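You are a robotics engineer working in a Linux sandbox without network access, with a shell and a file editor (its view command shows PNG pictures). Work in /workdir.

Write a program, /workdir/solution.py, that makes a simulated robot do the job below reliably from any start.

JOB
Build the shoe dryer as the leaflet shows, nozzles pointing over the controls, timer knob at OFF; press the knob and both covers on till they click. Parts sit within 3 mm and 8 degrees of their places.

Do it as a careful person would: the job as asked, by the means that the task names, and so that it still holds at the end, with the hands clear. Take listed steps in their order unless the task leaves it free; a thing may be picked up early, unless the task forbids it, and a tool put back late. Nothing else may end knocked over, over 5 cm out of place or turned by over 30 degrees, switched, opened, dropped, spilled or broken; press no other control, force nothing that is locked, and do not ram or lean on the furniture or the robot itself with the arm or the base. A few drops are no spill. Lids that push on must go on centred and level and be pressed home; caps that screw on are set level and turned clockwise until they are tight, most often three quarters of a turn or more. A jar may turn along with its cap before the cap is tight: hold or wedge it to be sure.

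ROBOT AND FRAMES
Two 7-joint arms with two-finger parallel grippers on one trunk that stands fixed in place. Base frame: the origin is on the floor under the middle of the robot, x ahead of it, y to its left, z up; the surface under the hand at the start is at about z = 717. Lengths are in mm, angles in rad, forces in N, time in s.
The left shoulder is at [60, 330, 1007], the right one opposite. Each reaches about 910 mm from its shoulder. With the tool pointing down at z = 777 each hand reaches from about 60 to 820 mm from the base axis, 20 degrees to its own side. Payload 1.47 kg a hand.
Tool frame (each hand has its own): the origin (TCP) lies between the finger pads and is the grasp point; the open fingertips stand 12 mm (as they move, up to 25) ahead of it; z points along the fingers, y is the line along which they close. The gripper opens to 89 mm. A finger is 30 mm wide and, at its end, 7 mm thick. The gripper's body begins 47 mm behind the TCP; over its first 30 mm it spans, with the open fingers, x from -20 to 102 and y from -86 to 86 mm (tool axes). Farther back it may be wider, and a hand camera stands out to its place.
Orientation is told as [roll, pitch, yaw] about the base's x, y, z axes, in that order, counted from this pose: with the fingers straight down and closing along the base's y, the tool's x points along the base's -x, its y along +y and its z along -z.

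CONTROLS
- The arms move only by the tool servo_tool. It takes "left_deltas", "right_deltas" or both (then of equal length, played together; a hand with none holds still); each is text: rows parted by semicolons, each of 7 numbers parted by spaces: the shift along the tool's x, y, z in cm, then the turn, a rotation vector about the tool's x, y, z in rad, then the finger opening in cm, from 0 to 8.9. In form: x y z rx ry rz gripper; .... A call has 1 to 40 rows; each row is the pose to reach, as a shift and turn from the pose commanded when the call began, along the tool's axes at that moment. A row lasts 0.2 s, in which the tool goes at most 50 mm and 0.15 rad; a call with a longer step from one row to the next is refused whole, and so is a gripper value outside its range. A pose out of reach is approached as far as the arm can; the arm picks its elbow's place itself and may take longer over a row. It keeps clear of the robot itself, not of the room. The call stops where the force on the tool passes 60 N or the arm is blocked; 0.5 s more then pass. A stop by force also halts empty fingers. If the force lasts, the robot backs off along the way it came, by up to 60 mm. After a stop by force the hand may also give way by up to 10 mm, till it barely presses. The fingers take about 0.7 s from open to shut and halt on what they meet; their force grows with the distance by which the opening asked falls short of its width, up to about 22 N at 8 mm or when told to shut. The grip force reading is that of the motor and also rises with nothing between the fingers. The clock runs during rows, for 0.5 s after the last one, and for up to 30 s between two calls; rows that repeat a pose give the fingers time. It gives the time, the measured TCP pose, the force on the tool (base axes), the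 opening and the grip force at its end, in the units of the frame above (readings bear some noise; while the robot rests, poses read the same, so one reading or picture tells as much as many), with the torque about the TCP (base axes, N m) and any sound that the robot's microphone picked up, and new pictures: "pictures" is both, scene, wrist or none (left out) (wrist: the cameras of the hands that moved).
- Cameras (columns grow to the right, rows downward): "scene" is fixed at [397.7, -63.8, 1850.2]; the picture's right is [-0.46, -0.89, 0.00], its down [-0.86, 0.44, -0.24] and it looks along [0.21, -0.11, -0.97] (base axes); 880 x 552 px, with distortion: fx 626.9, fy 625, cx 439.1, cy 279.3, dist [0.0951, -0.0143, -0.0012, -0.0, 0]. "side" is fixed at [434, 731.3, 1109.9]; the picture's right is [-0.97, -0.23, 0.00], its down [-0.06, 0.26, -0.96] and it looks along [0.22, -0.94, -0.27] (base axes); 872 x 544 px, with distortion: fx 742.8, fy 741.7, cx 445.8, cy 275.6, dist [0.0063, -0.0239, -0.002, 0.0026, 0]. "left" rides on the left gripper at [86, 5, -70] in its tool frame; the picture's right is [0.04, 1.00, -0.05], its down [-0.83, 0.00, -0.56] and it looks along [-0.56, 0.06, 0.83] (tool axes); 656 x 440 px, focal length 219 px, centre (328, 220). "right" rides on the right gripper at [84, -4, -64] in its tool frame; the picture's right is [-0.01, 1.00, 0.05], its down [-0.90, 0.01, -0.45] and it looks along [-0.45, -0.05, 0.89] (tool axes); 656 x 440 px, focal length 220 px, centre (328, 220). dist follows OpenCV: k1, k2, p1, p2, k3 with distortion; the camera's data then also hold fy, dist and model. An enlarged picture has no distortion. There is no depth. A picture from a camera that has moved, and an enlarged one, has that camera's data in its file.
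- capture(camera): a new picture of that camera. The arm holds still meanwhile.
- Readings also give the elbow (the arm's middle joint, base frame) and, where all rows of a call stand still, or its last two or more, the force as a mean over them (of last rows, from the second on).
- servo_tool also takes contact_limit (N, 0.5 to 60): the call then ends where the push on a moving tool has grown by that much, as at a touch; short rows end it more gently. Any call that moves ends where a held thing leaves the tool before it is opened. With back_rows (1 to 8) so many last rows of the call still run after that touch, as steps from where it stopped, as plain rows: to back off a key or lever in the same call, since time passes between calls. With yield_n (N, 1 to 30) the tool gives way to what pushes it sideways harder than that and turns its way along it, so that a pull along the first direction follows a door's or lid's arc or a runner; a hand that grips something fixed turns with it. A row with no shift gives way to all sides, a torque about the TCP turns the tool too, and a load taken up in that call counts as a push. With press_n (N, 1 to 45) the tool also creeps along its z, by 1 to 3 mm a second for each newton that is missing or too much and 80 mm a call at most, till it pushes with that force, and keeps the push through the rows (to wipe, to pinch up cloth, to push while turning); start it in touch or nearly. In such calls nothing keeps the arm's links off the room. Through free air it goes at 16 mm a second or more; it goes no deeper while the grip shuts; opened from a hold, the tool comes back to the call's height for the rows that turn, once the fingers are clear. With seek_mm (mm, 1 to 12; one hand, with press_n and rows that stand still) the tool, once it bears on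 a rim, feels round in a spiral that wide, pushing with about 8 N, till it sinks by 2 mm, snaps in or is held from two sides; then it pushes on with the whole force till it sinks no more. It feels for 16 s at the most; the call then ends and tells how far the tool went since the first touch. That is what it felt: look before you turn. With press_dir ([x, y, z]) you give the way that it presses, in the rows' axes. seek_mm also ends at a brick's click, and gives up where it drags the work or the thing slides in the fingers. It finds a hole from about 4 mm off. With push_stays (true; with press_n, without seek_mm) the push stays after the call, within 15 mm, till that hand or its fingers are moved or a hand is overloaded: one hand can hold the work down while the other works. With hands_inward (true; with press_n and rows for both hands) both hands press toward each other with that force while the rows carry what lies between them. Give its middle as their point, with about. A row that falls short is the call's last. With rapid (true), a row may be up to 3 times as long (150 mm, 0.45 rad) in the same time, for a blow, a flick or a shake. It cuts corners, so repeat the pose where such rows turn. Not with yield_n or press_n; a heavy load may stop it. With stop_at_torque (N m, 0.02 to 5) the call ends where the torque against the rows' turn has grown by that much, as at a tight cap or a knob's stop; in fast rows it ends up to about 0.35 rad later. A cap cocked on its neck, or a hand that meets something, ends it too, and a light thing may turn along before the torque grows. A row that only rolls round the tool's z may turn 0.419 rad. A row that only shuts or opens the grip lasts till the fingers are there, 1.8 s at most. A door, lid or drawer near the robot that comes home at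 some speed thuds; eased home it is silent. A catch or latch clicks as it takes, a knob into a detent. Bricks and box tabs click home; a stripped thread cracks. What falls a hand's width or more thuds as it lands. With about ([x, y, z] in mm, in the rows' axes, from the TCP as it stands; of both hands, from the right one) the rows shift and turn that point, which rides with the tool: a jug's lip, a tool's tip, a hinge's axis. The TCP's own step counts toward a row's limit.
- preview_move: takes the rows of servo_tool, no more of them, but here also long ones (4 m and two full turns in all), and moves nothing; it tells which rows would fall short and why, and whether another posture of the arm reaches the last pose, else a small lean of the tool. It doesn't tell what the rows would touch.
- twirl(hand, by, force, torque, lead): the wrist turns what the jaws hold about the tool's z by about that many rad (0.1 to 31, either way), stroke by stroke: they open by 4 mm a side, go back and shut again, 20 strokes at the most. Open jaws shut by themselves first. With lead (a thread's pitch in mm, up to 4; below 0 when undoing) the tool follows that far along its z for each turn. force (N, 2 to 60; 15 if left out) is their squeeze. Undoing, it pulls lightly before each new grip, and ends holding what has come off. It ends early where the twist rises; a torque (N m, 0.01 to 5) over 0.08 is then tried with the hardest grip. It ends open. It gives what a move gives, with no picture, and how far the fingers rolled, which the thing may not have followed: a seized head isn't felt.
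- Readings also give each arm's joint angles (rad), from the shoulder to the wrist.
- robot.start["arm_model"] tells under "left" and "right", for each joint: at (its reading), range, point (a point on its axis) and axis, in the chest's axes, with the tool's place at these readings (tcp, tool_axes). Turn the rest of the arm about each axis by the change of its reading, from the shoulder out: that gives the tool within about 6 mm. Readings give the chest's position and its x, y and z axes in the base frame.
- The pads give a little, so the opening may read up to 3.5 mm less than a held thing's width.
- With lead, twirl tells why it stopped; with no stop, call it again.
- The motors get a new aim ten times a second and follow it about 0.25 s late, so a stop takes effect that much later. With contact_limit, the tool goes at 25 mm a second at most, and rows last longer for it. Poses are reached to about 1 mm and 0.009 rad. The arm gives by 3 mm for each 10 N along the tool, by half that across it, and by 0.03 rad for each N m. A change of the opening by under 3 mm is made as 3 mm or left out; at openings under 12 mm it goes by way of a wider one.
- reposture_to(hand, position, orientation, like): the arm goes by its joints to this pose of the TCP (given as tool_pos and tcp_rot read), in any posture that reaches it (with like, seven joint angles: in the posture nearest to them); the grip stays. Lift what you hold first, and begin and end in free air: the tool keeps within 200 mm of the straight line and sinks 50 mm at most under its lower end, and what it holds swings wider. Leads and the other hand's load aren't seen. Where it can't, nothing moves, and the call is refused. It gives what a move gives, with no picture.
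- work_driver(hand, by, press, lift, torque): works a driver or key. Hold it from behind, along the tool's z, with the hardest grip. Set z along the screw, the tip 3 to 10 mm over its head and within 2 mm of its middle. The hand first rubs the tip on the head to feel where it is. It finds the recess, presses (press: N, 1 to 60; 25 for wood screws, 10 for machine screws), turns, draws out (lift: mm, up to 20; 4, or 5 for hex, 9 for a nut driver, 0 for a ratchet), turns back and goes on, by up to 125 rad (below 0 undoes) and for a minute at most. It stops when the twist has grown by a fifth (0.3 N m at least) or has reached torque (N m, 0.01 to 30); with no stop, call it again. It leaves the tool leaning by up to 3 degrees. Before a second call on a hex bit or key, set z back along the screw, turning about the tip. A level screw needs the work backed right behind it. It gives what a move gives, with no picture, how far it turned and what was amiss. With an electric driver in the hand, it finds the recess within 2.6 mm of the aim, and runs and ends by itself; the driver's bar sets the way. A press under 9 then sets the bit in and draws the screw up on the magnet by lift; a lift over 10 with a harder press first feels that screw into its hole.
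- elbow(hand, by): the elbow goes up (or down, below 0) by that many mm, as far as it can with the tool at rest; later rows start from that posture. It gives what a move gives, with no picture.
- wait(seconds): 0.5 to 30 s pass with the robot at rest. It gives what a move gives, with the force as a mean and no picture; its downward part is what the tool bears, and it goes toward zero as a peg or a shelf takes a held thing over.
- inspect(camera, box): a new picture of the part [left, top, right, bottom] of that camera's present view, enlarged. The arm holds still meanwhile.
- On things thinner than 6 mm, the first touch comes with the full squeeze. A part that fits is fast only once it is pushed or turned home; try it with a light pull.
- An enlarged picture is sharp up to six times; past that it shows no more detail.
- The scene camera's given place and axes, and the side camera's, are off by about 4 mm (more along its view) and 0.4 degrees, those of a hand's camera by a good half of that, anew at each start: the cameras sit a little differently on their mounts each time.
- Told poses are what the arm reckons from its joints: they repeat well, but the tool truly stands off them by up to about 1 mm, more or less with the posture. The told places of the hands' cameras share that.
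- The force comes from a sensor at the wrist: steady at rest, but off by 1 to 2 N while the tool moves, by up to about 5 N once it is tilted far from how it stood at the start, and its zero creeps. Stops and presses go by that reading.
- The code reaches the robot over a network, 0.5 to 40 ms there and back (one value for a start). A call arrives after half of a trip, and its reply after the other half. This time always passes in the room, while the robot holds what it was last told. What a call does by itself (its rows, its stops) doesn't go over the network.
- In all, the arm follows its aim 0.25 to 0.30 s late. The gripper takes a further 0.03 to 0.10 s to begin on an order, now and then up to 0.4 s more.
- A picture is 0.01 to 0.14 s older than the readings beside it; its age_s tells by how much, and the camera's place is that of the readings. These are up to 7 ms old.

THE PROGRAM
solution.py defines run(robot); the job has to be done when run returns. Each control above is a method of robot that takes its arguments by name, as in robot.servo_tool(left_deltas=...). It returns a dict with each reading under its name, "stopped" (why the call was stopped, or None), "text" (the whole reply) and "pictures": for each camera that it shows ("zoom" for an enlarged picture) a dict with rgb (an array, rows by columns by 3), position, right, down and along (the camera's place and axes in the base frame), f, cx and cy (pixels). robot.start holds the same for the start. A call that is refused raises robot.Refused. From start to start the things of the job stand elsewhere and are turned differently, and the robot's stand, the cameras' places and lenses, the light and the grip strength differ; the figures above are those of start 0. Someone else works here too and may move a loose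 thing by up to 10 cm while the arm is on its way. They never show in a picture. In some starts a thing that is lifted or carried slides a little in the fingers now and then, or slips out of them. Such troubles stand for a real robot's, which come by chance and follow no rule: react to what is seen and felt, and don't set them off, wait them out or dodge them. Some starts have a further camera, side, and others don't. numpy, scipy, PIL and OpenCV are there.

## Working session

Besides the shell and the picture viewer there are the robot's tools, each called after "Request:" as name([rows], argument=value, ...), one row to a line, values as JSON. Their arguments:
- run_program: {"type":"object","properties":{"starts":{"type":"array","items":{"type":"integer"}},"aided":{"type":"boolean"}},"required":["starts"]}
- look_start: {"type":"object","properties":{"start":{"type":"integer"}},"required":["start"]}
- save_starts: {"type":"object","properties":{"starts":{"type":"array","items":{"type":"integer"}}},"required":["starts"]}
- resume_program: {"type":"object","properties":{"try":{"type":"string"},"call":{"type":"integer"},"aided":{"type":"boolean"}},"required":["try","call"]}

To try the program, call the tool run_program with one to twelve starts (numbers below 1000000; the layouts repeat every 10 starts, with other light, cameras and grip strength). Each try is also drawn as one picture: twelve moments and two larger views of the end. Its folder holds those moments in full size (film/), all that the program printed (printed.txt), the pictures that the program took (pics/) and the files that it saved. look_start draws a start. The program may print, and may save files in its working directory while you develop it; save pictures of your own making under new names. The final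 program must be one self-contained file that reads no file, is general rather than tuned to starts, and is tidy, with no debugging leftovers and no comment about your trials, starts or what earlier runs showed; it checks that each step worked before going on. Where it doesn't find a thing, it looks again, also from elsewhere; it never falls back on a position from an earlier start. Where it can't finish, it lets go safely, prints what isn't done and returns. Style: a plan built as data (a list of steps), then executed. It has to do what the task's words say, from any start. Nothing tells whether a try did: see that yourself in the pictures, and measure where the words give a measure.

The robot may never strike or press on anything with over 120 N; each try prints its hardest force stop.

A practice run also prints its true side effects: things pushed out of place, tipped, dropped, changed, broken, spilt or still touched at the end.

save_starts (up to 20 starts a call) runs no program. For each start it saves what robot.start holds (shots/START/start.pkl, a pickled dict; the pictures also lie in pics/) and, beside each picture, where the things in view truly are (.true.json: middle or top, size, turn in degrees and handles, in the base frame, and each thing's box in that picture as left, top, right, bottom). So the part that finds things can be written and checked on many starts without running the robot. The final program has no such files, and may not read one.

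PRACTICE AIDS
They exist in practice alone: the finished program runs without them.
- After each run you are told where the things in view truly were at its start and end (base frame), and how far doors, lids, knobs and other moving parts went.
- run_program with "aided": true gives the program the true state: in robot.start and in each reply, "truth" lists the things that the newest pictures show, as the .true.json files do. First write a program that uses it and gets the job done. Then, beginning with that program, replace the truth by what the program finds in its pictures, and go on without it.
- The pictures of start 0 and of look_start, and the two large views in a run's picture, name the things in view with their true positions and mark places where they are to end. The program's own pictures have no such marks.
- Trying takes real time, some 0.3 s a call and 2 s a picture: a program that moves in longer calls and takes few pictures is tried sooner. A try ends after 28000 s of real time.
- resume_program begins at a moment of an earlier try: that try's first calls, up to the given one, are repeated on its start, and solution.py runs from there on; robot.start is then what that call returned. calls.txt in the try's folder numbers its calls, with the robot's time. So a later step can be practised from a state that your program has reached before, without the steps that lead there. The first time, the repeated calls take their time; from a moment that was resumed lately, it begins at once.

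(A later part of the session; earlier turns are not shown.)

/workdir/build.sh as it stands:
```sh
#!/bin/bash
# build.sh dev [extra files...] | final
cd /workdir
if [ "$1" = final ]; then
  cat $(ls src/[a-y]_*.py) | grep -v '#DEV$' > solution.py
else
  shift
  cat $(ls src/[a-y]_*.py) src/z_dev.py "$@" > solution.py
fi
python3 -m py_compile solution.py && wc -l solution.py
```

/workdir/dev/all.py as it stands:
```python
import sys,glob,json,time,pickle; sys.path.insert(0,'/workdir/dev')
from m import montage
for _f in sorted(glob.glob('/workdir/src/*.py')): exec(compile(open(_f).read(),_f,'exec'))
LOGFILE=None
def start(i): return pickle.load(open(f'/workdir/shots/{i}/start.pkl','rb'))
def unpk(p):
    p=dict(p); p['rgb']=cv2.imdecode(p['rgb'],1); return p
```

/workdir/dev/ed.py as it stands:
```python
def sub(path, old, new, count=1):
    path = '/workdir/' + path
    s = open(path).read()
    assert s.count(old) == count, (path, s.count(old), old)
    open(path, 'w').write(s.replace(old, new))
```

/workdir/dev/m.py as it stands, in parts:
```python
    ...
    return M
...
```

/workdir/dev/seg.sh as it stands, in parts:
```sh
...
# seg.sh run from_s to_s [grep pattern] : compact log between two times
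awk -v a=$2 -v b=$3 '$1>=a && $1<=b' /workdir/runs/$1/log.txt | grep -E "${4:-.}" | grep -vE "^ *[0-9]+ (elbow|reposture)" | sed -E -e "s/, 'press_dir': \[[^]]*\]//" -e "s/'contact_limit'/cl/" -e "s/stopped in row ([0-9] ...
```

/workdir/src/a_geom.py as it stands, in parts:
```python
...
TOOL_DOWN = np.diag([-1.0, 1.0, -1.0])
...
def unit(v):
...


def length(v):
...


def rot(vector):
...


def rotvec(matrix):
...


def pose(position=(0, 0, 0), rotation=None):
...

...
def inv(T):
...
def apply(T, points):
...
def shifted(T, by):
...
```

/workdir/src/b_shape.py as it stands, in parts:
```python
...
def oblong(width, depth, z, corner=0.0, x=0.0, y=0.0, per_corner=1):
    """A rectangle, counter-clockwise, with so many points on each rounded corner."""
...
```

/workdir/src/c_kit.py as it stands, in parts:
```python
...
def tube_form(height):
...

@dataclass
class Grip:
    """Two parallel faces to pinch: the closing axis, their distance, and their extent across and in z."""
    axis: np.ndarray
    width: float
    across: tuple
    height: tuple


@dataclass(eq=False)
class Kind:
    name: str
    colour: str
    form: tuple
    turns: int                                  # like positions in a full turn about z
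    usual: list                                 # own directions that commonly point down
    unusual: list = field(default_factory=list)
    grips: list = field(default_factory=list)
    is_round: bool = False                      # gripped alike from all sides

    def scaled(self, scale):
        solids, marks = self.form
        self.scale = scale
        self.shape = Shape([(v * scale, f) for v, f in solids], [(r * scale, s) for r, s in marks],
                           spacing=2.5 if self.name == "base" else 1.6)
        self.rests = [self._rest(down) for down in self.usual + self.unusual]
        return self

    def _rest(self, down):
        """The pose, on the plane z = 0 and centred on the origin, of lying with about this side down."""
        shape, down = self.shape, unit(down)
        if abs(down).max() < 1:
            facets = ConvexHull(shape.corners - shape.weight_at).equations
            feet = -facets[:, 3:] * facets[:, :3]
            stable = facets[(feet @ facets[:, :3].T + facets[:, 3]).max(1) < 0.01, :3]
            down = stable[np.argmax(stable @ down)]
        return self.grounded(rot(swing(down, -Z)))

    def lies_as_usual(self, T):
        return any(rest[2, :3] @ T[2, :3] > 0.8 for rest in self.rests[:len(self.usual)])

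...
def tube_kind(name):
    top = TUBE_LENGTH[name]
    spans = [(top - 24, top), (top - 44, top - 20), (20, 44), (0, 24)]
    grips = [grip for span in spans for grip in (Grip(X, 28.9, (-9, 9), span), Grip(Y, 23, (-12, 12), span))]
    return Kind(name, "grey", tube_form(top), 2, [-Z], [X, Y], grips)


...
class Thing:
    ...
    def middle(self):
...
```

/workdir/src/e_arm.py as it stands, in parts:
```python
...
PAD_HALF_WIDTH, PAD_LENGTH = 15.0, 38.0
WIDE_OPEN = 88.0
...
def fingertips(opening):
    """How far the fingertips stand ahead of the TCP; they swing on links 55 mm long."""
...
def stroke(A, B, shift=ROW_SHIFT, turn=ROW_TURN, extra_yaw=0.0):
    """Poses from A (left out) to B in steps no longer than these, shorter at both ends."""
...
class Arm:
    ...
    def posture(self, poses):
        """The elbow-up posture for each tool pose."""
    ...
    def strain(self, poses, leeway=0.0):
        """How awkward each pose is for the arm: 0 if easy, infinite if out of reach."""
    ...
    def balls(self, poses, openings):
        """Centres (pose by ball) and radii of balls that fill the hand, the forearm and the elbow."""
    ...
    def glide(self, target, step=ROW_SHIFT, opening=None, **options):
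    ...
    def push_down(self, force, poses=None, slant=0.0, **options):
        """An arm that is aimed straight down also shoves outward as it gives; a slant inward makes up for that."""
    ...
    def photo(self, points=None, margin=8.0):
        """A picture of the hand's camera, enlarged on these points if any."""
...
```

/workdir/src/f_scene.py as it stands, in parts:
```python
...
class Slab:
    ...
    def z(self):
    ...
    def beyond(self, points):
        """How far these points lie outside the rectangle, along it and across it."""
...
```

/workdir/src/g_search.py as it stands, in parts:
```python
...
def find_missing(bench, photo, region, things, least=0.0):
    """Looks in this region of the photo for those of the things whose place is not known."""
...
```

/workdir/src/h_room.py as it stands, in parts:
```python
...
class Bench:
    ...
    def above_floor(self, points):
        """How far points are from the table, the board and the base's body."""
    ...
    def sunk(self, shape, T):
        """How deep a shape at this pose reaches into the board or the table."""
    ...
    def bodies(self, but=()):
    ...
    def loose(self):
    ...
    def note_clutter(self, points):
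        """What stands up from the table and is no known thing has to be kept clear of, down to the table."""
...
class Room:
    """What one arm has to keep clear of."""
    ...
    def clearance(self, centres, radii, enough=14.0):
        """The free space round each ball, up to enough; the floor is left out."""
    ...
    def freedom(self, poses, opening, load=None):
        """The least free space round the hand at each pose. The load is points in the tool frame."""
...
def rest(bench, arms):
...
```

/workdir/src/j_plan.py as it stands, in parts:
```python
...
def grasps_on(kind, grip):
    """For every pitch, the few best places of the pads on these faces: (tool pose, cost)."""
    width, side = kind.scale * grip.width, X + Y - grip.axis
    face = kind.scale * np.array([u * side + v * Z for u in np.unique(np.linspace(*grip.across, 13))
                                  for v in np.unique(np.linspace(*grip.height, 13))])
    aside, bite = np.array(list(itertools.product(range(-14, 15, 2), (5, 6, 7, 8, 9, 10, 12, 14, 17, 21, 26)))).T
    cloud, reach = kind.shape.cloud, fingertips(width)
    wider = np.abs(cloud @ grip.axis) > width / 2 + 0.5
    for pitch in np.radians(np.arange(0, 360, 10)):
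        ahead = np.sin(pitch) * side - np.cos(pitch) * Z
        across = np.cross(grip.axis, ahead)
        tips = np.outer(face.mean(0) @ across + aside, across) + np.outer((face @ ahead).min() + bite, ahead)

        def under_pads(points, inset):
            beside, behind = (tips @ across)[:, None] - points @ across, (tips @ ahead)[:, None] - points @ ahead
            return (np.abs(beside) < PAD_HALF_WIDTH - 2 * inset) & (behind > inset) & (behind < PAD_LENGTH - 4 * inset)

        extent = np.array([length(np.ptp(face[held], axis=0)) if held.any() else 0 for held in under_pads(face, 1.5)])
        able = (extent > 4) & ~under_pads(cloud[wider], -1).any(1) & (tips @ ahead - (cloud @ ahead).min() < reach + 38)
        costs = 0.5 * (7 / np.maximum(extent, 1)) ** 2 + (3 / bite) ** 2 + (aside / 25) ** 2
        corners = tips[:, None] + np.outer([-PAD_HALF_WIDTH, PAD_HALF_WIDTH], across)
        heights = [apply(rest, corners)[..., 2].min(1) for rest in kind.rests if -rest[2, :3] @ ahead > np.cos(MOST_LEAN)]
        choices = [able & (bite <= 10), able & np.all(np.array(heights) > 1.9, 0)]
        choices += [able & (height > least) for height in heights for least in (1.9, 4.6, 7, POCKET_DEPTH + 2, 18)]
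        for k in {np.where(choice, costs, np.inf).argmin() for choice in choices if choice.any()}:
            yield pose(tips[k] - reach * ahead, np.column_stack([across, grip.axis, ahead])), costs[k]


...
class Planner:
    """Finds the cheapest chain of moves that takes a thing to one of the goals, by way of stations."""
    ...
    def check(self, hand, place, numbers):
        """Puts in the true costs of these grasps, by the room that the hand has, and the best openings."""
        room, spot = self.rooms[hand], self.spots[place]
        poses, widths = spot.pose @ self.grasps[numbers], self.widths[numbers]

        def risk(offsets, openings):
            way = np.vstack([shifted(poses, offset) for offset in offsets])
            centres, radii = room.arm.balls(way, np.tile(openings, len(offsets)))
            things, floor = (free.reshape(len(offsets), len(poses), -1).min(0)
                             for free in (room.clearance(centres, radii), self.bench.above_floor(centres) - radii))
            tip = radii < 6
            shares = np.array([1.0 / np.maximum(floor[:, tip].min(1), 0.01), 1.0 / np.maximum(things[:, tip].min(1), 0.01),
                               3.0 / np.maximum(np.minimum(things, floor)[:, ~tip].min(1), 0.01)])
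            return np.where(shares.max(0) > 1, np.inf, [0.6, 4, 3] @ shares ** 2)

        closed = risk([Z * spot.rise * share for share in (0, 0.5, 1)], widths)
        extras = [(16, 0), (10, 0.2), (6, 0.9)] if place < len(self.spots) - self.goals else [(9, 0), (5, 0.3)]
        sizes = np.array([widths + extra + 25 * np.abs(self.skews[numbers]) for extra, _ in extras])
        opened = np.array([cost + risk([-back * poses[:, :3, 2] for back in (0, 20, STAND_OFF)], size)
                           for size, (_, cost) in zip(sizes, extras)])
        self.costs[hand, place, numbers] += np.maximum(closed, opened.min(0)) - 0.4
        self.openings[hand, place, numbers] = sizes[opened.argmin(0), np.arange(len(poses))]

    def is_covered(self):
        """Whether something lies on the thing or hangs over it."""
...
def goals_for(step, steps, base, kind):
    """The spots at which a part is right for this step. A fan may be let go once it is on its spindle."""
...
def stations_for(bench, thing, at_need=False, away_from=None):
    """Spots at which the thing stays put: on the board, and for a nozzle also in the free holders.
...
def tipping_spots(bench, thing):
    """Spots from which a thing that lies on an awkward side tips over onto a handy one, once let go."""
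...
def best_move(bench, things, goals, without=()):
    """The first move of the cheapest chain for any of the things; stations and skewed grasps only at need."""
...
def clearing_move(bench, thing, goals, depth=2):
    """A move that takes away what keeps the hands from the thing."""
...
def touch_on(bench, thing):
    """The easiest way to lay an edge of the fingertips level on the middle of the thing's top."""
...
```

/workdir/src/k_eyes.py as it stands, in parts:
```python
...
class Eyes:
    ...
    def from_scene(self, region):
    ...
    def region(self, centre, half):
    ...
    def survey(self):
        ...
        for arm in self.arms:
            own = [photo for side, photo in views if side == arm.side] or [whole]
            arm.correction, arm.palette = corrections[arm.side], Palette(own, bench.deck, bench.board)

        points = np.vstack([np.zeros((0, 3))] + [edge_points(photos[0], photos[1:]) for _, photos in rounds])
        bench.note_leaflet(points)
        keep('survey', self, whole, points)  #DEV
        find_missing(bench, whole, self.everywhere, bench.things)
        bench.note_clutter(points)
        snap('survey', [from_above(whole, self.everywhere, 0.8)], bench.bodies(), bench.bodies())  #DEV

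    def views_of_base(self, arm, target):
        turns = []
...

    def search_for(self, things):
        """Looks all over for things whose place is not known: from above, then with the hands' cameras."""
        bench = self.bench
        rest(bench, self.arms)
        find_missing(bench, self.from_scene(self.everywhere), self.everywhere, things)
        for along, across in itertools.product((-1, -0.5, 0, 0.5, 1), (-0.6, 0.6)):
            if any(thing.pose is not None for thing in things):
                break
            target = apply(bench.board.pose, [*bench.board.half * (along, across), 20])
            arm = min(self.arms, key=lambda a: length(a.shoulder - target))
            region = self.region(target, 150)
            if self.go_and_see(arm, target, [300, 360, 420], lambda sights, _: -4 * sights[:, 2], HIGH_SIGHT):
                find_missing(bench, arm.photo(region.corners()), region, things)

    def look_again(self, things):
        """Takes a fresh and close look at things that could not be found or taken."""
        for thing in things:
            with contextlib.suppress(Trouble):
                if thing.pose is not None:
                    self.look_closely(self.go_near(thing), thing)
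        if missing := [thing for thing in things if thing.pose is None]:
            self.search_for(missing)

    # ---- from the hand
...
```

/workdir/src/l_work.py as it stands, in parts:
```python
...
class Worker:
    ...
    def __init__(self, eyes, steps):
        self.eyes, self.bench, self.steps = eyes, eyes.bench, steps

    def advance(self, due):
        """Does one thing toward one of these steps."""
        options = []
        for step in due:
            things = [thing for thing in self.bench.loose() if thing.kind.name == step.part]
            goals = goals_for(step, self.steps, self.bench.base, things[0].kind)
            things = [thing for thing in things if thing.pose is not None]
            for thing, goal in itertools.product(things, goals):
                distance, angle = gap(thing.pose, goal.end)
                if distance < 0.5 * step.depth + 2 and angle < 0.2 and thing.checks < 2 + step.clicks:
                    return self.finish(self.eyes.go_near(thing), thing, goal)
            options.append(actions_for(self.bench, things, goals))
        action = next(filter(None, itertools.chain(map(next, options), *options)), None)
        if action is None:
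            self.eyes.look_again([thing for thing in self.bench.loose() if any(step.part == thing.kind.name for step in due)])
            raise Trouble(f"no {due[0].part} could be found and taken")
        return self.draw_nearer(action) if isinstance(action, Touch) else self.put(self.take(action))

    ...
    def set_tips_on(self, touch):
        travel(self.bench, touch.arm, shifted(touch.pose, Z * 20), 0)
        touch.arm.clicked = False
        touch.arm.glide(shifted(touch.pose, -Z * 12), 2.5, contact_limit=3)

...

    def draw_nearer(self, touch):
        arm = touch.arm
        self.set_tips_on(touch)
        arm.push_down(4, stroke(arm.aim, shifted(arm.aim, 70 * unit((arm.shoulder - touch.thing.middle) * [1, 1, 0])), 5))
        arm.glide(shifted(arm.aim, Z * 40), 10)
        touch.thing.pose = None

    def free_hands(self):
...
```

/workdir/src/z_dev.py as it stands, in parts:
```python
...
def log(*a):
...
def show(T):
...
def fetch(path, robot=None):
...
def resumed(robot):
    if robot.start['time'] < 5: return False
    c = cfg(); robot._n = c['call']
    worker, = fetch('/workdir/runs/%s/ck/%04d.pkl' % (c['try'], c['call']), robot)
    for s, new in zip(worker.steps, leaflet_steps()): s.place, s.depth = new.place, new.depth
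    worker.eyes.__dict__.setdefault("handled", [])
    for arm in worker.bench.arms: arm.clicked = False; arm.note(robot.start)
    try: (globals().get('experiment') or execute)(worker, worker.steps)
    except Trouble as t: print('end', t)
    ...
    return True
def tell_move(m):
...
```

View /workdir/v/t.png

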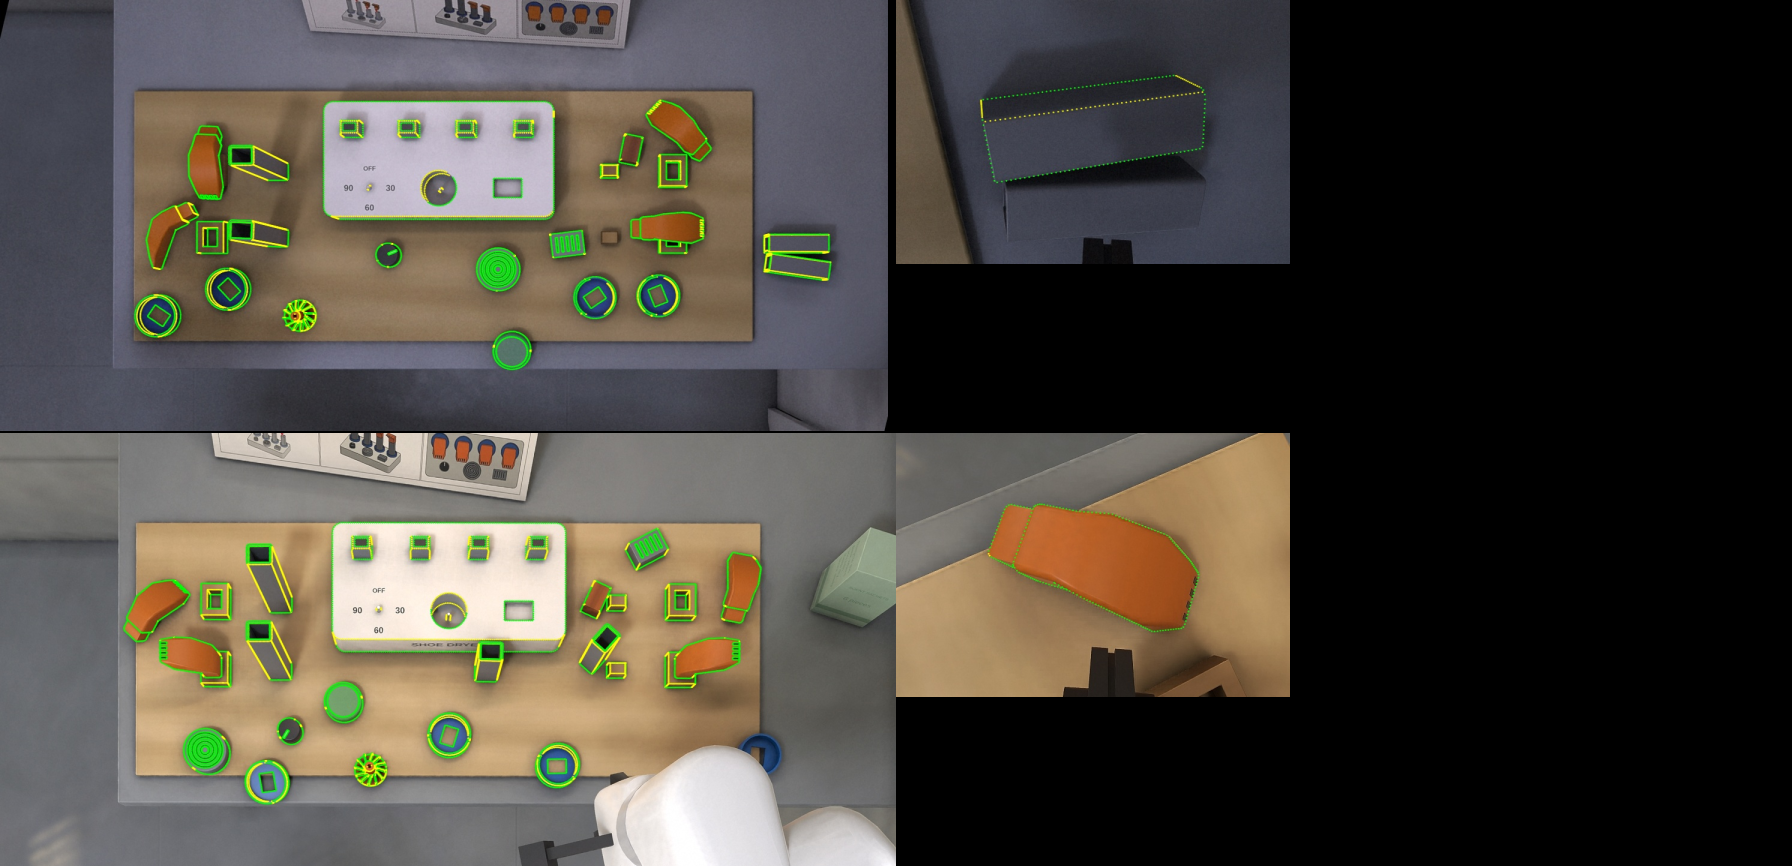

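```bash
cd /workdir && cat > /tmp/t.py <<'EOF'
exec(open('/workdir/dev/all.py').read())
w,=fetch('runs/017_start27/ck/0901.pkl'); b=w.bench
th=[t for t in b.loose()][0]; print(th.kind.name, th.middle, [length((th.middle-a.shoulder)[:2]) for a in b.arms])
step=[s for s in w.steps if not s.done][0]; goals=goals_for(step,w.steps,b.base,th.kind)
p=Planner(b,th,goals,stations_for(b,th,True),True)
print('covered',p.is_covered(), np.isfinite(p.costs[:,0]).sum(1), np.isfinite(p.costs[:,-1]).sum(1))
for h in (0,1):
    n=np.flatnonzero(np.isfinite(p.costs[h,0]))
    if len(n):
        print(h,p.skews[n]); p.check(h,0,n); print(p.costs[h,0,n])
        room=p.rooms[h]; c,r=room.arm.balls(th.pose@p.grasps[n],p.widths[n]); cl=room.clearance(c,r); fl=b.above_floor(c)-r
        print(cl.min(1),cl.argmin(1),fl.min(1))
print(touch_on(b,th))
print(apply(inv(b.board.pose),th.middle), p.rooms[1].walls-b.board.pose[:3,3]@p.rooms[1].along)
c=apply(inv(b.board.pose),b.clutter); print(c[length(b.clutter-th.middle).argmin()])
EOF
python3 /tmp/t.py; grep clutter runs/017_start2*/log.txt
```

```text
nozzle [883.71 -51.15 746.17] [np.float64(907.5254567619419), np.float64(869.5323612337013)]
covered False [0 0] [ 0 22]
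None
[-388.02   48.53    9.13] [-767.  567.]
[-259.86  258.2     7.74]
runs/017_start22/log.txt: 160 clutter 2321 [-253.  196.    8.] [185. 370. 259.]
runs/017_start22/log.txt: 160 clutter 254 [-204.  230.    8.] [-132.  277.   58.]
runs/017_start22/log.txt: 160 clutter 93 [595. 479.  35.] [654. 532. 209.]
runs/017_start22/log.txt: 160 clutter 44 [609. 485. 360.] [638. 523. 451.]
runs/017_start22/log.txt: 160 clutter 82 [496. -86.  10.] [545. -45. 220.]
runs/017_start24/log.txt: 167 clutter 61 [-538. -565.    9.] [-424. -490.   27.]
runs/017_start24/log.txt: 167 clutter 41 [-442. -567.    8.] [-387. -546.   38.]
runs/017_start24/log.txt: 167 clutter 2097 [-178.  221.    8.] [250. 414. 258.]
runs/017_start24/log.txt: 167 clutter 52 [-127.  246.   14.] [-75. 284.  62.]
runs/017_start24/log.txt: 167 clutter 81 [ 611. -406.   13.] [ 623. -397.  241.]
runs/017_start25/log.txt: 179 clutter 66 [-406. -557.    9.] [-320. -456.   20.]
runs/017_start25/log.txt: 179 clutter 5047 [-210.  202.    8.] [224. 371. 259.]
runs/017_start25/log.txt: 179 clutter 419 [488. 106.  14.] [612. 195. 244.]
runs/017_start25/log.txt: 179 clutter 64 [ 610. -403.   10.] [ 623. -393.  107.]
runs/017_start26/log.txt: 153 clutter 74 [-505. -559.    9.] [-349. -503.   22.]
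runs/017_start26/log.txt: 153 clutter 2160 [-240.  189.    8.] [182. 453. 258.]
runs/017_start26/log.txt: 153 clutter 50 [-197.  270.   10.] [-154.  316.   53.]
runs/017_start26/log.txt: 153 clutter 72 [491.  55.  40.] [581. 129. 119.]
runs/017_start27/log.txt: 146 clutter 109 [-270.  243.    8.] [-198.  285.   58.]
runs/017_start27/log.txt: 146 clutter 2427 [-250.  196.    8.] [126. 395. 263.]
runs/017_start28/log.txt: 171 clutter 2657 [-103.  209.    8.] [323. 410. 260.]
runs/017_start28/log.txt: 171 clutter 190 [-41. 210.   8.] [ 20. 250.  61.]
runs/017_start28/log.txt: 171 clutter 74 [-523. -558.   14.] [-296. -516.   29.]
runs/017_start28/log.txt: 171 clutter 59 [177. 259.  50.] [269. 320. 119.]
runs/017_start28/log.txt: 171 clutter 45 [268. 253.   9.] [336. 322.  68.]
runs/017_start28/log.txt: 171 clutter 45 [268. 328. 135.] [328. 374. 183.]
runs/017_start28/log.txt: 171 clutter 94 [602. 484. 312.] [643. 537. 465.]
runs/017_start28/log.txt: 171 clutter 95 [ 611. -406.   18.] [ 623. -397.  228.]
runs/017_start29/log.txt: 147 clutter 52 [-425. -528.    8.] [-356. -453.   21.]
runs/017_start29/log.txt: 147 clutter 2287 [-162.  184.    8.] [257. 398. 262.]
runs/017_start29/log.txt: 147 clutter 84 [-113.  230.    8.] [-59. 275.  63.]
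runs/017_start29/log.txt: 147 clutter 357 [484.   1.  12.] [577.  91. 260.]
runs/017_start29/log.txt: 147 clutter 44 [ 611. -409.   13.] [ 621. -401.  154.]
```

```bash
cd /workdir && cat > /tmp/t.py <<'EOF'
exec(open('/workdir/dev/all.py').read())
w,=fetch('runs/017_start27/ck/0901.pkl'); b=w.bench; bench=b
thing=th=[t for t in b.loose()][0]
a=b.arms[1]; print(a.upper_arm,a.forearm,a.tool_length,a.wrist_offset,a.shoulder)
cloud = apply(thing.pose, thing.kind.shape.skin)
top = cloud[cloud[:, 2] > cloud[:, 2].max() - 2].mean(0); print(top)
tips, found = oblong(2 * PAD_HALF_WIDTH, 14, fingertips(0)), []
for axis, lean, yaw in itertools.product((X, Y), 0.15 * np.arange(-6, 7), np.arange(24) * np.pi / 12):
    R = rot(Z * yaw) @ TOOL_DOWN @ rot(axis * lean)
    corners = tips @ R.T
    found.append((pose(top - corners[corners[:, 2] < corners[:, 2].min() + 0.1].mean(0), R), abs(lean)))
poses, leans = map(np.array, zip(*found))
for a in b.arms:
    s=a.strain(poses); ok=np.isfinite(s); print(a.side, ok.sum(), leans[ok], a.posture(poses)['slack'].max())
    if ok.any(): print(Room(b,a,(th,)).freedom(shifted(poses[ok],Z*8),0))
a=b.arms[1]
for lean in np.arange(0,1.2,0.15):
    ds=np.arange(600,1000,2.)
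    P=np.array([pose(a.shoulder*[1,1,0]+[d,0,745],rot(-Y*lean)@rot(Z*np.pi)@TOOL_DOWN) for d in ds]); p=a.posture(P); ok=np.isfinite(a.strain(P))
    print('%.2f'%lean, ds[ok].max() if ok.any() else None, ds[p['slack']>10].max(), ds[p['slack']>0].max(), p['bend'][p['slack']>10][-1].round(2))
EOF
python3 /tmp/t.py
```

```text
297.64203332190834 351.2119730305332 246.80819 75.97418450665532 [  60.1 -330.  1006.9]
[882.19 -45.97 773.49]
left 0 [] -11.643596401606715
right 0 [] 8.530208344830044
0.00 714.0 714.0 724.0 1.16
0.15 750.0 750.0 760.0 0.99
0.30 782.0 782.0 792.0 0.81
0.45 810.0 810.0 820.0 0.62
0.60 832.0 832.0 842.0 0.42
0.75 None 848.0 858.0 0.22
0.90 None 856.0 866.0 0.01
1.05 None 810.0 820.0 0.01
```

```bash
cd /workdir && for s in 24 26 28; do echo == $s; grep -B9 "TROUBLE the part" runs/017_start$s/log.txt | grep -v reposture | sed -E -e "s/'contact_limit'/cl/" -e 's/ +/ /g' -e 's/err \[[^]]*\] [0-9.]+//' | cut -c1-190 | grep -B4 TROUBLE; grep -E "MOVE|TROUBLE" runs/017_start$s/log.txt | grep -B1 -A1 "TROUBLE the part" | sed -E 's/ +/ /g' | cut -c1-150; done; grep -B3 -A12 TROUBLE runs/017_start29/log.txt | grep -v "#\|repost" | cut -c1-200
```

```text
== 24
 503 #356 t=453 r 1 at [ 650.2 -298.2 751.8]  o 53.30 F [-0.3 0.5 0.4] elb 11 ['stops so far: 3']
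 505 #357 t=455 r 7 {cl: 20} at [ 650.5 -298.2 782.5]  o 53.30 F [-0.2 0.3 0.6] elb 10 ['stops so far: 3']
 506 in hand drip cup 0.92 307.76 0.29 [-0.71 0.34 1.18] [-0.43 0.32 -0.19] 61 TRUE off [ 0.8 -1.5 1.1] yaw 29.0 tilt 0
 507 #359 t=456 r 6 at [ 650.3 -298.4 859.8]  o 42.50 F [-0.2 0.3 0.2] elb 11 stopped in row 4 (right hand): the held thing left the tool; the commanded pose is now the measured one ['stops 
 507 TROUBLE the part slipped out of the fingers
 498 MOVE drip cup right cost 5.20 lean 39>40 w 54.96 open [71. 64.] tips [ -2.9 -10.8 11.7] from [ 649.7 -295.8 723.4] yaw -151.0 tilt 0.5 to seat [8
 507 TROUBLE the part slipped out of the fingers
 513 MOVE drip cup right cost 5.68 lean 39>40 w 54.96 open [71. 64.] tips [ 2.9 10.8 11.7] from [ 646.8 -294. 723.2] yaw 29.3 tilt 0.0 to seat [825.1 
== 26
 788 in hand nozzle 0.94 213.08 0.53 [-0.31 -1.62 -0.37] [ 0.92 -1.67 -0.48] 133 TRUE off [-0.5 -0.3 0.3] yaw -176.0 tilt 1
 790 #678 t=793 l 6 at [631.7 277.1 831. ]  o 36.90 F [0.2 0.1 0.2] elb 9 
 791 #679 t=795 l 6 at [651.6 226. 847. ]  o 36.90 F [-0.3 0.2 0. ] elb 1 
 793 #680 t=797 l 6 at [670.7 175.9 862.7]  o 27.00 F [-0.2 0.1 0.1] elb 10 stopped in row 6 (left hand): the held thing left the tool; the commanded pose is now the measured one 
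 793 TROUBLE the part slipped out of the fingers
 781 MOVE nozzle left cost 3.49 lean 40>40 w 37.23 open [53. 46.] tips [ 0. -10.3 47.1] from [657.1 278.8 726. ] yaw -176.1 tilt 0.2 to seat [803.9 -3
 793 TROUBLE the part slipped out of the fingers
 801 MOVE nozzle left cost 7.96 lean 8>40 w 37.23 open [53. 53.] tips [ 0. -25.1 53.7] from [708.6 367.9 731.3] yaw 22.7 tilt 48.8 to holder [655.7 27
== 28
 278 #181 t=245 l 1 at [642.1 24.4 751.3]  o 46.40 F [-0.4 0.6 0.2] elb 10 
 280 #182 t=247 l 7 {cl: 20} at [642.1 24.6 781.6]  o 46.40 F [-0.3 0.7 -0.2] elb 8 
 280 in hand air filter 0.97 245.10 0.32 [ 1.58 0.03 -0. ] [0.23 0.55 0.15] 21 TRUE off [-0.5 0.1 -0.6] yaw 177.0 tilt 0
 282 #184 t=248 l 5 at [642.6 27. 793.1]  o 36.80 F [-0.1 0.9 -0.2] elb 6 stopped in row 5 (left hand): the held thing left the tool; the commanded pose is now the measured one 
 282 TROUBLE the part slipped out of the fingers
--
 997 #806 t=962 r 6 at [ 735.8 -298.6 806.5]  o 37.10 F [-0.2 0.3 -0.3] elb 10 
 999 #807 t=964 r 6 at [ 722.4 -301.6 811.3]  o 37.10 F [-0.2 0.2 -0.1] elb 16 
1001 #808 t=966 r 6 at [ 707.3 -304.9 817.8]  o 37.10 F [-0.5 0.3 0.2] elb 21 
1004 #810 t=968 r 3 at [ 701.4 -306. 820.3]  o 27.50 F [-0.7 0.1 -0.1] elb 7 stopped in row 3 (right hand): the held thing left the tool; the commanded pose is now the measured one 
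1004 TROUBLE the part slipped out of the fingers
--
1392 #1010 t=1286 l 7 {cl: 20} at [589.1 -28.7 781.3]  o 37.10 F [-0.7 0.3 -0.1] elb 0 
1392 in hand nozzle 0.97 224.50 0.47 [ 0.92 -0.84 1.05] [-0.01 1.46 0.5 ] 192 TRUE off [-0.4 -0.5 1.1] yaw 4.0 tilt 60
1394 #1012 t=1288 l 6 at [605.9 37.5 788.6]  o 37.10 F [-0.6 0.3 0.4] elb 21 
1397 #1014 t=1291 l 6 at [625.2 110.2 798.3]  o 27.20 F [-0.9 0.1 0.5] elb 27 stopped in row 6 (left hand): the held thing left the tool; the commanded pose is now the measured one 
1397 TROUBLE the part slipped out of the fingers
 276 MOVE air filter left cost 4.46 lean 20>20 w 46.42 open [62. 55.] tips [8.5 4.9 9.9] from [641.1 23.8 720. ] yaw 0.0 tilt 0.0 to seat [742.4 -22. 
 282 TROUBLE the part slipped out of the fingers
 294 MOVE air filter left cost 4.98 lean 20>20 w 46.42 open [62. 55.] tips [-2.5 -9.5 9.9] from [613.1 37.2 722.2] yaw -2.3 tilt 6.2 to seat [742.4 -2
--
 986 MOVE nozzle right cost 8.31 lean 11>39 w 37.18 open [53. 53.] tips [ 0. -22.3 53.9] from [ 751.7 -231.6 725.6] yaw 11.0 tilt 51.7 to holder [ 702
1004 TROUBLE the part slipped out of the fingers
1089 MOVE nozzle left cost 9.22 lean 14>56 w 22.34 open [38. 27.] tips [ 9.2 0. 13.7] from [722.3 305. 732.1] yaw 60.9 tilt 84.2 to board [626.4 -29.7
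--
1386 MOVE nozzle left cost 7.62 lean 10>50 w 37.18 open [53. 53.] tips [ 0. -30.6 56. ] from [585.2 39.3 726.2] yaw 3.5 tilt 60.8 to holder [667.9 261
1397 TROUBLE the part slipped out of the fingers
1405 MOVE nozzle left cost 7.89 lean 10>50 w 37.18 open [53. 53.] tips [ 0. -22.6 57.4] from [592.2 150.8 726.2] yaw 64.8 tilt 60.7 to holder [667.9 2
1015   close nozzle 0.22 258.28 1.21 [ 2.79 -7.53  2.9 ] [ 751.1 -100.7  761. ] yaw 108.1 tilt 134.5 162 TRUE off [ 1.3 -2.5 15.8] yaw -70.0 tilt 62
1020 TROUBLE no nozzle could be found and taken
1025   base 0.97 [ 0.01 -0.06 -0.  ] 0.00
1027   review nozzle False 0.86 318.10 [-0.3  -0.67 -0.04]
1027 ==== turn 22 call 825 done 17 missing []
1027 MOVE nozzle left cost 7.09 lean 22>50 w 37.75 open [54. 54.] tips [  0.  -28.6  59. ] from [752.2 -98.6 729.7] yaw -70.2 tilt 61.1 to holder [685.2 450.4 720.2] yaw 11.2 tilt 0.0 short 0.00
```

```bash
cd /workdir && python3 - <<'EOF'
exec(open('/workdir/dev/ed.py').read())
sub('src/c_kit.py','''    """Two parallel faces to pinch: the closing axis, their distance, and their extent across and in z."""
    axis: np.ndarray
    width: float
    across: tuple
    height: tuple
''','''    """Two parallel faces to pinch: the closing axis, their distance, and their extent along the other two axes."""
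    axis: np.ndarray
    width: float
    across: tuple
    height: tuple
''')
sub('src/c_kit.py','''    return Kind(name, "grey", tube_form(top), 2, [-Z], [X, Y], grips)''',
'''    grips += [Grip(Z, top, (-13.5, 13.5), (-10.5, 10.5))] if name == "short tube" else []
    return Kind(name, "grey", tube_form(top), 2, [-Z], [X, Y], grips)''')
sub('src/j_plan.py','''    width, side = kind.scale * grip.width, X + Y - grip.axis
    face = kind.scale * np.array([u * side + v * Z for u in np.unique(np.linspace(*grip.across, 13))''',
'''    width, centre = kind.scale * grip.width, grip.axis * Z * kind.shape.middle
    side, up = (axis for axis in (X, Y, Z) if not axis @ grip.axis)
    face = kind.scale * np.array([u * side + v * up for u in np.unique(np.linspace(*grip.across, 13))''')
sub('src/j_plan.py','''    wider = np.abs(cloud @ grip.axis) > width / 2 + 0.5''','''    wider = np.abs((cloud - centre) @ grip.axis) > width / 2 + 0.5''')
sub('src/j_plan.py','''np.sin(pitch) * side - np.cos(pitch) * Z''','''np.sin(pitch) * side - np.cos(pitch) * up''')
sub('src/j_plan.py','''        tips = np.outer(face.mean(0)''','''        tips = centre + np.outer(face.mean(0)''')
sub('src/j_plan.py','''        sizes = np.array([widths + extra + 25 * np.abs(self.skews[numbers]) for extra, _ in extras])''',
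'''        sizes = np.minimum([widths + extra + 25 * np.abs(self.skews[numbers]) for extra, _ in extras], WIDE_OPEN)''')
s=open('src/j_plan.py').read()
i=s.index('@dataclass\nclass Touch')
s=s[:i]+'''@dataclass
class Touch:
    """The shut fingertips set on top of a thing, and the way that they are to slide it."""
    thing: Thing
    arm: Arm
    pose: np.ndarray
    way: np.ndarray


def touch_on(bench, thing, way=np.zeros(3)):
    """The easiest way to lay an edge of the fingertips level on the thing's top: on its middle, if that is in reach."""
    cloud = apply(thing.pose, thing.kind.shape.skin)
    crown = cloud[cloud[:, 2] > cloud[:, 2].max() - 2]
    top = crown.mean(0) if thing.kind.name == "nozzle" else np.r_[thing.middle[:2], crown[:, 2].mean()]
    ahead = unit(way) * ((crown - top) @ unit(way)).max()
    tips, found = oblong(2 * PAD_HALF_WIDTH, 14, fingertips(0)), []
    for axis, lean, yaw in itertools.product((X, Y), 0.15 * np.arange(-6, 7), np.arange(24) * np.pi / 12):
        R = rot(Z * yaw) @ TOOL_DOWN @ rot(axis * lean)
        corners = tips @ R.T
        edge = corners[corners[:, 2] < corners[:, 2].min() + 0.1].mean(0)
        found += [(pose(top + share * ahead - edge, R), abs(lean) + share) for share in (0, 0.7)]
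    poses, awkward = map(np.array, zip(*found))
    costs = np.array([sum(arm.strain(shifted(poses, offset), 1.0) for offset in (0 * Z, Z * 10, way))
                      + 3 * awkward + length(arm.shoulder - top) / 40
                      + 0.3 * length(rotvec(poses[:, :3, :3] @ arm.pose[:3, :3].T)) for arm in bench.arms])
    rooms = [Room(bench, arm, (thing,)) for arm in bench.arms]
    offsets = [Z * 25, *(Z * 8 + share * way for share in (0, 0.3, 0.7, 1))]
    for hand, k in zip(*np.unravel_index(np.argsort(costs, None)[:np.isfinite(costs).sum()], costs.shape)):
        if rooms[hand].freedom(np.array([shifted(poses[k], offset) for offset in offsets]), 0).min() > 6:
            return Touch(thing, bench.arms[hand], poses[k], way)
    return None


def slide_for(bench, thing):
    """A touch that slides a thing which cannot be grasped to where it is nearer or has more room, never off the board."""
    shape, T = thing.body
    cloud = apply(T, shape.cloud)
    others = cKDTree(np.vstack([apply(P, other.cloud) for other, P in bench.bodies((thing,))] + [bench.clutter]))

    def room(way):
        return np.minimum(others.query(cloud + way, distance_upper_bound=40)[0], 40)

    def worth(way):
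        reach = min(length((thing.middle + way - arm.shoulder)[:2]) for arm in bench.arms)
        return room(way).mean() - max(reach - 680, 0) - 0.05 * length(way)

    def is_free(way):
        return (bench.board.beyond(thing.middle + way).max() <= max(bench.board.beyond(thing.middle).max() + 5, -15)
                and bench.sunk(shape, shifted(T, way)) < bench.sunk(shape, T) + 3
                and all(room(share * way).min() > min(room(0).min(), 4) - 1.5 for share in np.linspace(0.1, 1, 10)))

    ways = [rot(Z * angle)[:, 0] * distance for angle in np.arange(24) * np.pi / 12 for distance in (25, 45, 70)]
    ways = sorted((way for way in ways if worth(way) > worth(0 * Z) + 3), key=worth, reverse=True)
    return next(filter(None, (touch_on(bench, thing, way) for way in itertools.islice(filter(is_free, ways), 6))), None)


def actions_for(bench, things, goals, at_need):
    """What can be done to get one of the things to one of the goals, the most direct first; None where nothing can."""
    yield best_move(bench, things, goals)
    for thing in things if at_need else ():
        yield best_move(bench, [thing], tipping_spots(bench, thing))
    for thing in things if at_need else ():
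        yield clearing_move(bench, thing, goals) or clearing_move(bench, thing, tipping_spots(bench, thing))
    for thing in things if at_need else ():
        yield slide_for(bench, thing)
'''
open('src/j_plan.py','w').write(s)
sub('src/l_work.py','''        self.eyes, self.bench, self.steps = eyes, eyes.bench, steps
''','''        self.eyes, self.bench, self.steps = eyes, eyes.bench, steps
        self.stumped = False    # whether the last turn found nothing to do, and took a closer look instead
''')
sub('src/l_work.py','''actions_for(self.bench, things, goals))''','''actions_for(self.bench, things, goals, self.stumped))''')
sub('src/l_work.py','''        if action is None:
''','''        self.stumped = action is None
        if self.stumped:
''')
sub('src/l_work.py','''self.draw_nearer(action)''','''self.slide(action)''')
sub('src/l_work.py','''    def draw_nearer(self, touch):
        arm = touch.arm
        self.set_tips_on(touch)
        arm.push_down(4, stroke(arm.aim, shifted(arm.aim, 70 * unit((arm.shoulder - touch.thing.middle) * [1, 1, 0])), 5))
        arm.glide(shifted(arm.aim, Z * 40), 10)
        touch.thing.pose = None
''','''    def slide(self, touch):
        arm, thing = touch.arm, touch.thing
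        log('SLIDE', thing.kind.name, touch.way, show(touch.pose))  #DEV
        self.set_tips_on(touch)
        arm.push_down(3, stroke(arm.aim, shifted(arm.aim, touch.way), 4))
        arm.glide(shifted(arm.aim, Z * 40), 10)
        self.eyes.handled += [thing.corners, thing.corners + touch.way]
        thing.pose, thing.failed_grasps = shifted(thing.pose, touch.way), []
''')
sub('src/l_work.py','''shifted(touch.pose, Z * 20), 0)
        touch.arm.clicked = False
''','''shifted(touch.pose, Z * 10) @ pose(-Z * 15), 0)
        touch.arm.clicked = False
        touch.arm.glide(shifted(touch.pose, Z * 10), 5, contact_limit=3)
''')
sub('src/k_eyes.py','''        bench.note_clutter(points)
''','''        bench.note_clutter(points)
        self.search_by_hand(bench.loose())
        bench.note_clutter(points)
''')
sub('src/k_eyes.py','''    def search_for(self, things):
        """Looks all over for things whose place is not known: from above, then with the hands' cameras."""
        bench = self.bench
        rest(bench, self.arms)
        find_missing(bench, self.from_scene(self.everywhere), self.everywhere, things)
        for along, across in itertools.product((-1, -0.5, 0, 0.5, 1), (-0.6, 0.6)):
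            if any(thing.pose is not None for thing in things):
                break
            target = apply(bench.board.pose, [*bench.board.half * (along, across), 20])
            arm = min(self.arms, key=lambda a: length(a.shoulder - target))
''','''    def search_by_hand(self, things):
        """Looks all over with the hands' cameras till every thing is found; first where the resting arms hide most."""
        bench = self.bench
        targets = apply(bench.board.pose, [[*bench.board.half * place, 20]
                                           for place in itertools.product((-1, -0.5, 0, 0.5, 1), (-0.6, 0.6))])
        for target in sorted(targets, key=lambda target: min(length(arm.shoulder - target) for arm in self.arms)):
            if all(thing.pose is not None for thing in things):
                break
            arm = min(self.arms, key=lambda a: length(a.shoulder - target))
''')
sub('src/k_eyes.py','''                find_missing(bench, arm.photo(region.corners()), region, things)
''','''                find_missing(bench, arm.photo(region.corners()), region, things)
        rest(bench, self.arms)
''')
sub('src/k_eyes.py','''        if missing := [thing for thing in things if thing.pose is None]:
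            self.search_for(missing)
''','''        if any(thing.pose is None for thing in things):
            rest(self.bench, self.arms)
            find_missing(self.bench, self.from_scene(self.everywhere), self.everywhere, things)
            self.search_by_hand(things)
''')
EOF
cat > /tmp/t.py <<'EOF'
exec(open('/workdir/dev/all.py').read())
for ck in ['runs/017_start27/ck/0901.pkl','runs/017_start24/ck/0615.pkl']:
    w,=fetch(ck); b=w.bench
    step=[s for s in w.steps if not s.done][0]; ths=[t for t in b.loose() if t.kind.name==step.part]; goals=goals_for(step,w.steps,b.base,ths[0].kind)
    t=time.time(); m=best_move(b,ths,goals); print(time.time()-t); m and tell_move(m)
    for th in ths:
        t=time.time(); s=slide_for(b,th); print(time.time()-t, s and (s.way, show(s.pose), s.arm.side, s.arm.posture(s.pose[None])))
EOF
python3 /tmp/t.py
```

```text
1.1022088527679443
0.20450043678283691 (array([-67.61,  18.12,   0.  ]), '[860.8 -43.3 796. ] yaw 90.0 tilt 137.0', 'right', {'wrist': array([[654.82, -99.13, 941.48]]), 'elbow': array([[ 337.  , -222.5 , 1025.85]]), 'hinge': array([[-0.54,  0.68, -0.5 ]]), 'slack': array([7.54]), 'bend': array([0.46]), 'twist': array([0.6]), 'roll': array([0.75])})
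5.923275947570801
   7 MOVE short tube right cost 12.19 lean 10>10 w 78.21 open [88. 88.] tips [ 1.6 -0.3 39.1] from [ 744.6 -505.8  730.1] yaw -8.8 tilt 90.1 to board [623.6 -16.6 737.9] yaw 142.3 tilt 90.0 short 0.00
0.35109806060791016 None
0.30759191513061523 (array([-43.47,  11.65,   0.  ]), '[ 709.2 -472.5  769.5] yaw 75.0 tilt 180.0', 'right', {'wrist': array([[ 634.94, -456.24, 1016.37]]), 'elbow': array([[ 316.56, -386.33, 1147.02]]), 'hinge': array([[0.21, 0.98, 0.  ]]), 'slack': array([60.12]), 'bend': array([0.97]), 'twist': array([0.]), 'roll': array([1.53])})
```

```bash
cd /workdir && python3 - <<'EOF'
exec(open('/workdir/dev/ed.py').read())
sub('src/j_plan.py','''(bench.board.beyond(thing.middle + way).max() <= max(bench.board.beyond(thing.middle).max() + 5, -15)''',
'''(np.all(bench.board.beyond(thing.middle + way) <= np.maximum(bench.board.beyond(thing.middle) + 5, -15))''')
sub('src/z_dev.py','''    worker.eyes.__dict__.setdefault("handled", [])''','''    worker.__dict__.setdefault("stumped", True)''')
EOF
./build.sh dev && echo '{"try":"017_start27","call":901}' > dev/cfg.json
```

```text
2598 solution.py
```

Request:
resume_program(try="017_start27", call=901, aided=true)

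```text
start 27: the program ran to its end; ended at 1588 s after 562 calls; force stops 0; side effects: shoes nozzle0 on the floor; picture: runs/018_start27/film.png
truly, at the start (base frame, mm): fan wheel middle [556.0, -180.0, 749.0], turned 9.0 degrees; air filter middle [650.0, -198.0, 743.0], turned 136.0 degrees; cedar block middle [586.0, -551.0, 747.0], turned -57.0 degrees; drip cup middle [616.0, -55.0, 739.0], turned -25.0 degrees; long air tube middle [808.0, -197.0, 805.0], turned 58.0 degrees; toe nozzle middle [884.0, -51.0, 744.0], turned 14.0 degrees; drip cup middle [538.0, -293.0, 742.0], turned -49.0 degrees; long air tube middle [733.0, -149.0, 805.0], turned 58.0 degrees; toe nozzle middle [789.0, -60.0, 774.0], turned 148.0 degrees; drip cup middle [297.0, -625.0, 742.0], turned 141.0 degrees; short air tube middle [522.0, -509.0, 775.0], turned -74.0 degrees; toe nozzle middle [499.0, -720.0, 744.0], turned 47.0 degrees; drip cup middle [428.0, -393.0, 742.0], turned 59.0 degrees; short air tube middle [584.0, -380.0, 775.0], turned 56.0 degrees; toe nozzle middle [437.0, -615.0, 774.0], turned -32.0 degrees; intake cover middle [691.0, -10.0, 744.0], turned 21.0 degrees
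truly, at the end (base frame, mm): fan wheel middle [665.0, -371.0, 765.0], turned 118.0 degrees; air filter middle [666.0, -371.0, 787.0], turned -107.0 degrees; cedar block middle [618.0, -446.0, 785.0], turned 58.0 degrees; drip cup middle [748.0, -379.0, 789.0], turned -121.0 degrees; long air tube middle [787.0, -318.0, 856.0], turned 58.0 degrees; toe nozzle middle [388.0, -839.0, 23.0], turned -158.0 degrees; drip cup middle [709.0, -442.0, 789.0], turned 58.0 degrees; long air tube middle [748.0, -380.0, 855.0], turned 58.0 degrees; toe nozzle middle [653.0, -493.0, 888.0], turned -122.0 degrees; drip cup middle [787.0, -317.0, 789.0], turned -122.0 degrees; short air tube middle [709.0, -442.0, 826.0], turned 58.0 degrees; toe nozzle middle [731.0, -369.0, 948.0], turned -122.0 degrees; drip cup middle [670.0, -504.0, 789.0], turned 58.0 degrees; short air tube middle [670.0, -504.0, 826.0], turned 58.0 degrees; toe nozzle middle [692.0, -432.0, 888.0], turned -122.0 degrees; intake cover middle [665.0, -371.0, 792.0], turned 60.0 degrees
Trying anew: no nozzle could be found and taken.
Trying anew: no nozzle could be found and taken.
Trying anew: no nozzle could be found and taken.
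Trying anew: no nozzle could be found and taken.
Trying anew: no nozzle could be found and taken.
Trying anew: no nozzle could be found and taken.
Trying anew: no nozzle could be found and taken.
Trying anew: no nozzle could be found and taken.
Trying anew: no nozzle could be found and taken.
Trying anew: no nozzle could be found and taken.
['nozzle']
```

```bash
cd /workdir && awk '/TROUBLE/{exit} {print}' runs/018_start27/log.txt | grep -v reposture | sed -E -e "s/'contact_limit'/cl/" -e "s/, 'press_dir': \[[^]]*\]//" -e 's/ +/ /g' -e "s/; the commanded pose[^[]*//" -e "s/the force on the tool changed by as much as was asked/touch/" -e "s/\['stops so far: [0-9]+'\]//" | cut -c1-180 | head -70
```

```text
 812 ==== turn 0 call 901 done 17 missing []
 814 SLIDE nozzle [-67.61 18.12 0. ] [860.8 -43.3 796. ] yaw 90.0 tilt 137.0
 816 #902 t=962 r 6 at [ 459.5 -246.5 958.9] err [ 0.1 0.5 -0.1] 0.005 o 0.00 F [ 0.5 -0.6 1.3] elb 4 
 818 #903 t=964 r 5 at [ 604. -171.2 906.1] err [-0.3 0.4 -0.3] 0.003 o 0.00 F [-0.4 -1.1 0.7] elb 4 
 818 #904 t=965 r 4 at [ 720.4 -111.5 864.4] err [ 0.2 -0.3 0.1] 0.007 o 0.00 F [-0.2 -1.4 0.6] elb 2 
 819 #905 t=967 r 5 at [851.2 -43.5 816.9] err [ 0.7 -0.2 -0.1] 0.002 o 0.00 F [ 0.4 -1.8 0.2] elb 4 
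 820 #906 t=969 r 5 {cl: 3} at [860.4 -43.6 806. ] err [-0.4 -0.3 -0. ] 0.002 o 0.00 F [ 0.9 -1.8 0.2] elb 3 
 823 #907 t=971 r 10 {cl: 3} at [860.5 -43.5 793.9] err [-0.3 -0.2 9.9] 0.002 o 0.00 F [ 0.6 -1.6 1. ] elb 2 stopped in row 7 (right hand): touch
 830 #908 t=975 r 19 {'press_n': 3} at [793.4 -25.4 770.3] err [ 0.5 -0. -23.6] 0.000 o 0.00 F [ 0.6 -2.3 0.1] elb 33 
 831 #909 t=976 r 5 at [793.7 -25.2 810.3] err [ 0.7 -1.2 -0. ] 0.000 o 0.00 F [ 0.3 -2.2 0.3] elb 27 
 832 #911 t=979 r 4 at [696.7 -84.3 850.2] err [-0.5 -0.8 -0.3] 0.003 o 30.00 F [ 0.2 -1.3 0.5] elb 11 
 833 #912 t=980 r 2 at [ 641.8 -117.6 873.5] err [-0.6 -0.1 0.1] 0.005 o 30.00 F [ 0.1 -1.3 0.8] elb 0 
 833 #913 t=981 r 4 at [ 532.5 -185.5 919.6] err [-0.4 0. 0.3] 0.006 o 30.00 F [-0.2 -1. 0.8] elb 1 
 834 #914 t=983 r 5 at [ 395.2 -270.4 976.3] err [-0.7 0.1 -0.4] 0.006 o 30.00 F [-0.2 -0.8 0.8] elb 1 
 835 #915 t=984 r 4 at [ 299.7 -329.8 1016.8] err [-0.4 0.2 -0.1] 0.007 o 30.00 F [-0.2 -0.2 0.4] elb 22 
 836 base 0.97 [ 0.33 0.11 -0. ] 0.01
 837 review nozzle False 0.03 343.05 [5.05 2.62 0. ]
 839 ==== turn 1 call 919 done 17 missing []
 841 #920 t=988 r 6 at [ 462. -250.2 953.6] err [-0.1 0.2 0.4] 0.005 o 0.00 F [ 0.4 -0.8 1.2] elb 4 
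 842 #921 t=990 r 6 at [ 639.2 -164.2 882.6] err [ 0.4 -0.5 -1.1] 0.005 o 0.00 F [ 0.3 -1. 0.6] elb 8 
 844 #922 t=993 r 6 at [816.2 -77.7 814.7] err [ 0.6 -0.8 0.5] 0.004 o 0.00 F [ 0.3 -1.2 0.5] elb 1 
 845 #923 t=994 r 1 at [830.4 -70.6 808.2] err [ 0.1 -0.9 -0.2] 0.005 o 0.00 F [ 0.6 -1.7 0.4] elb 0 
 845 close nozzle 0.95 263.30 0.39 [ 0.99 0.03 -0.19] [870.5 -2. 743.3] yaw 14.5 tilt 60.6 3 TRUE off [-0.7 0.1 2. ] yaw 15.0 tilt 60
```

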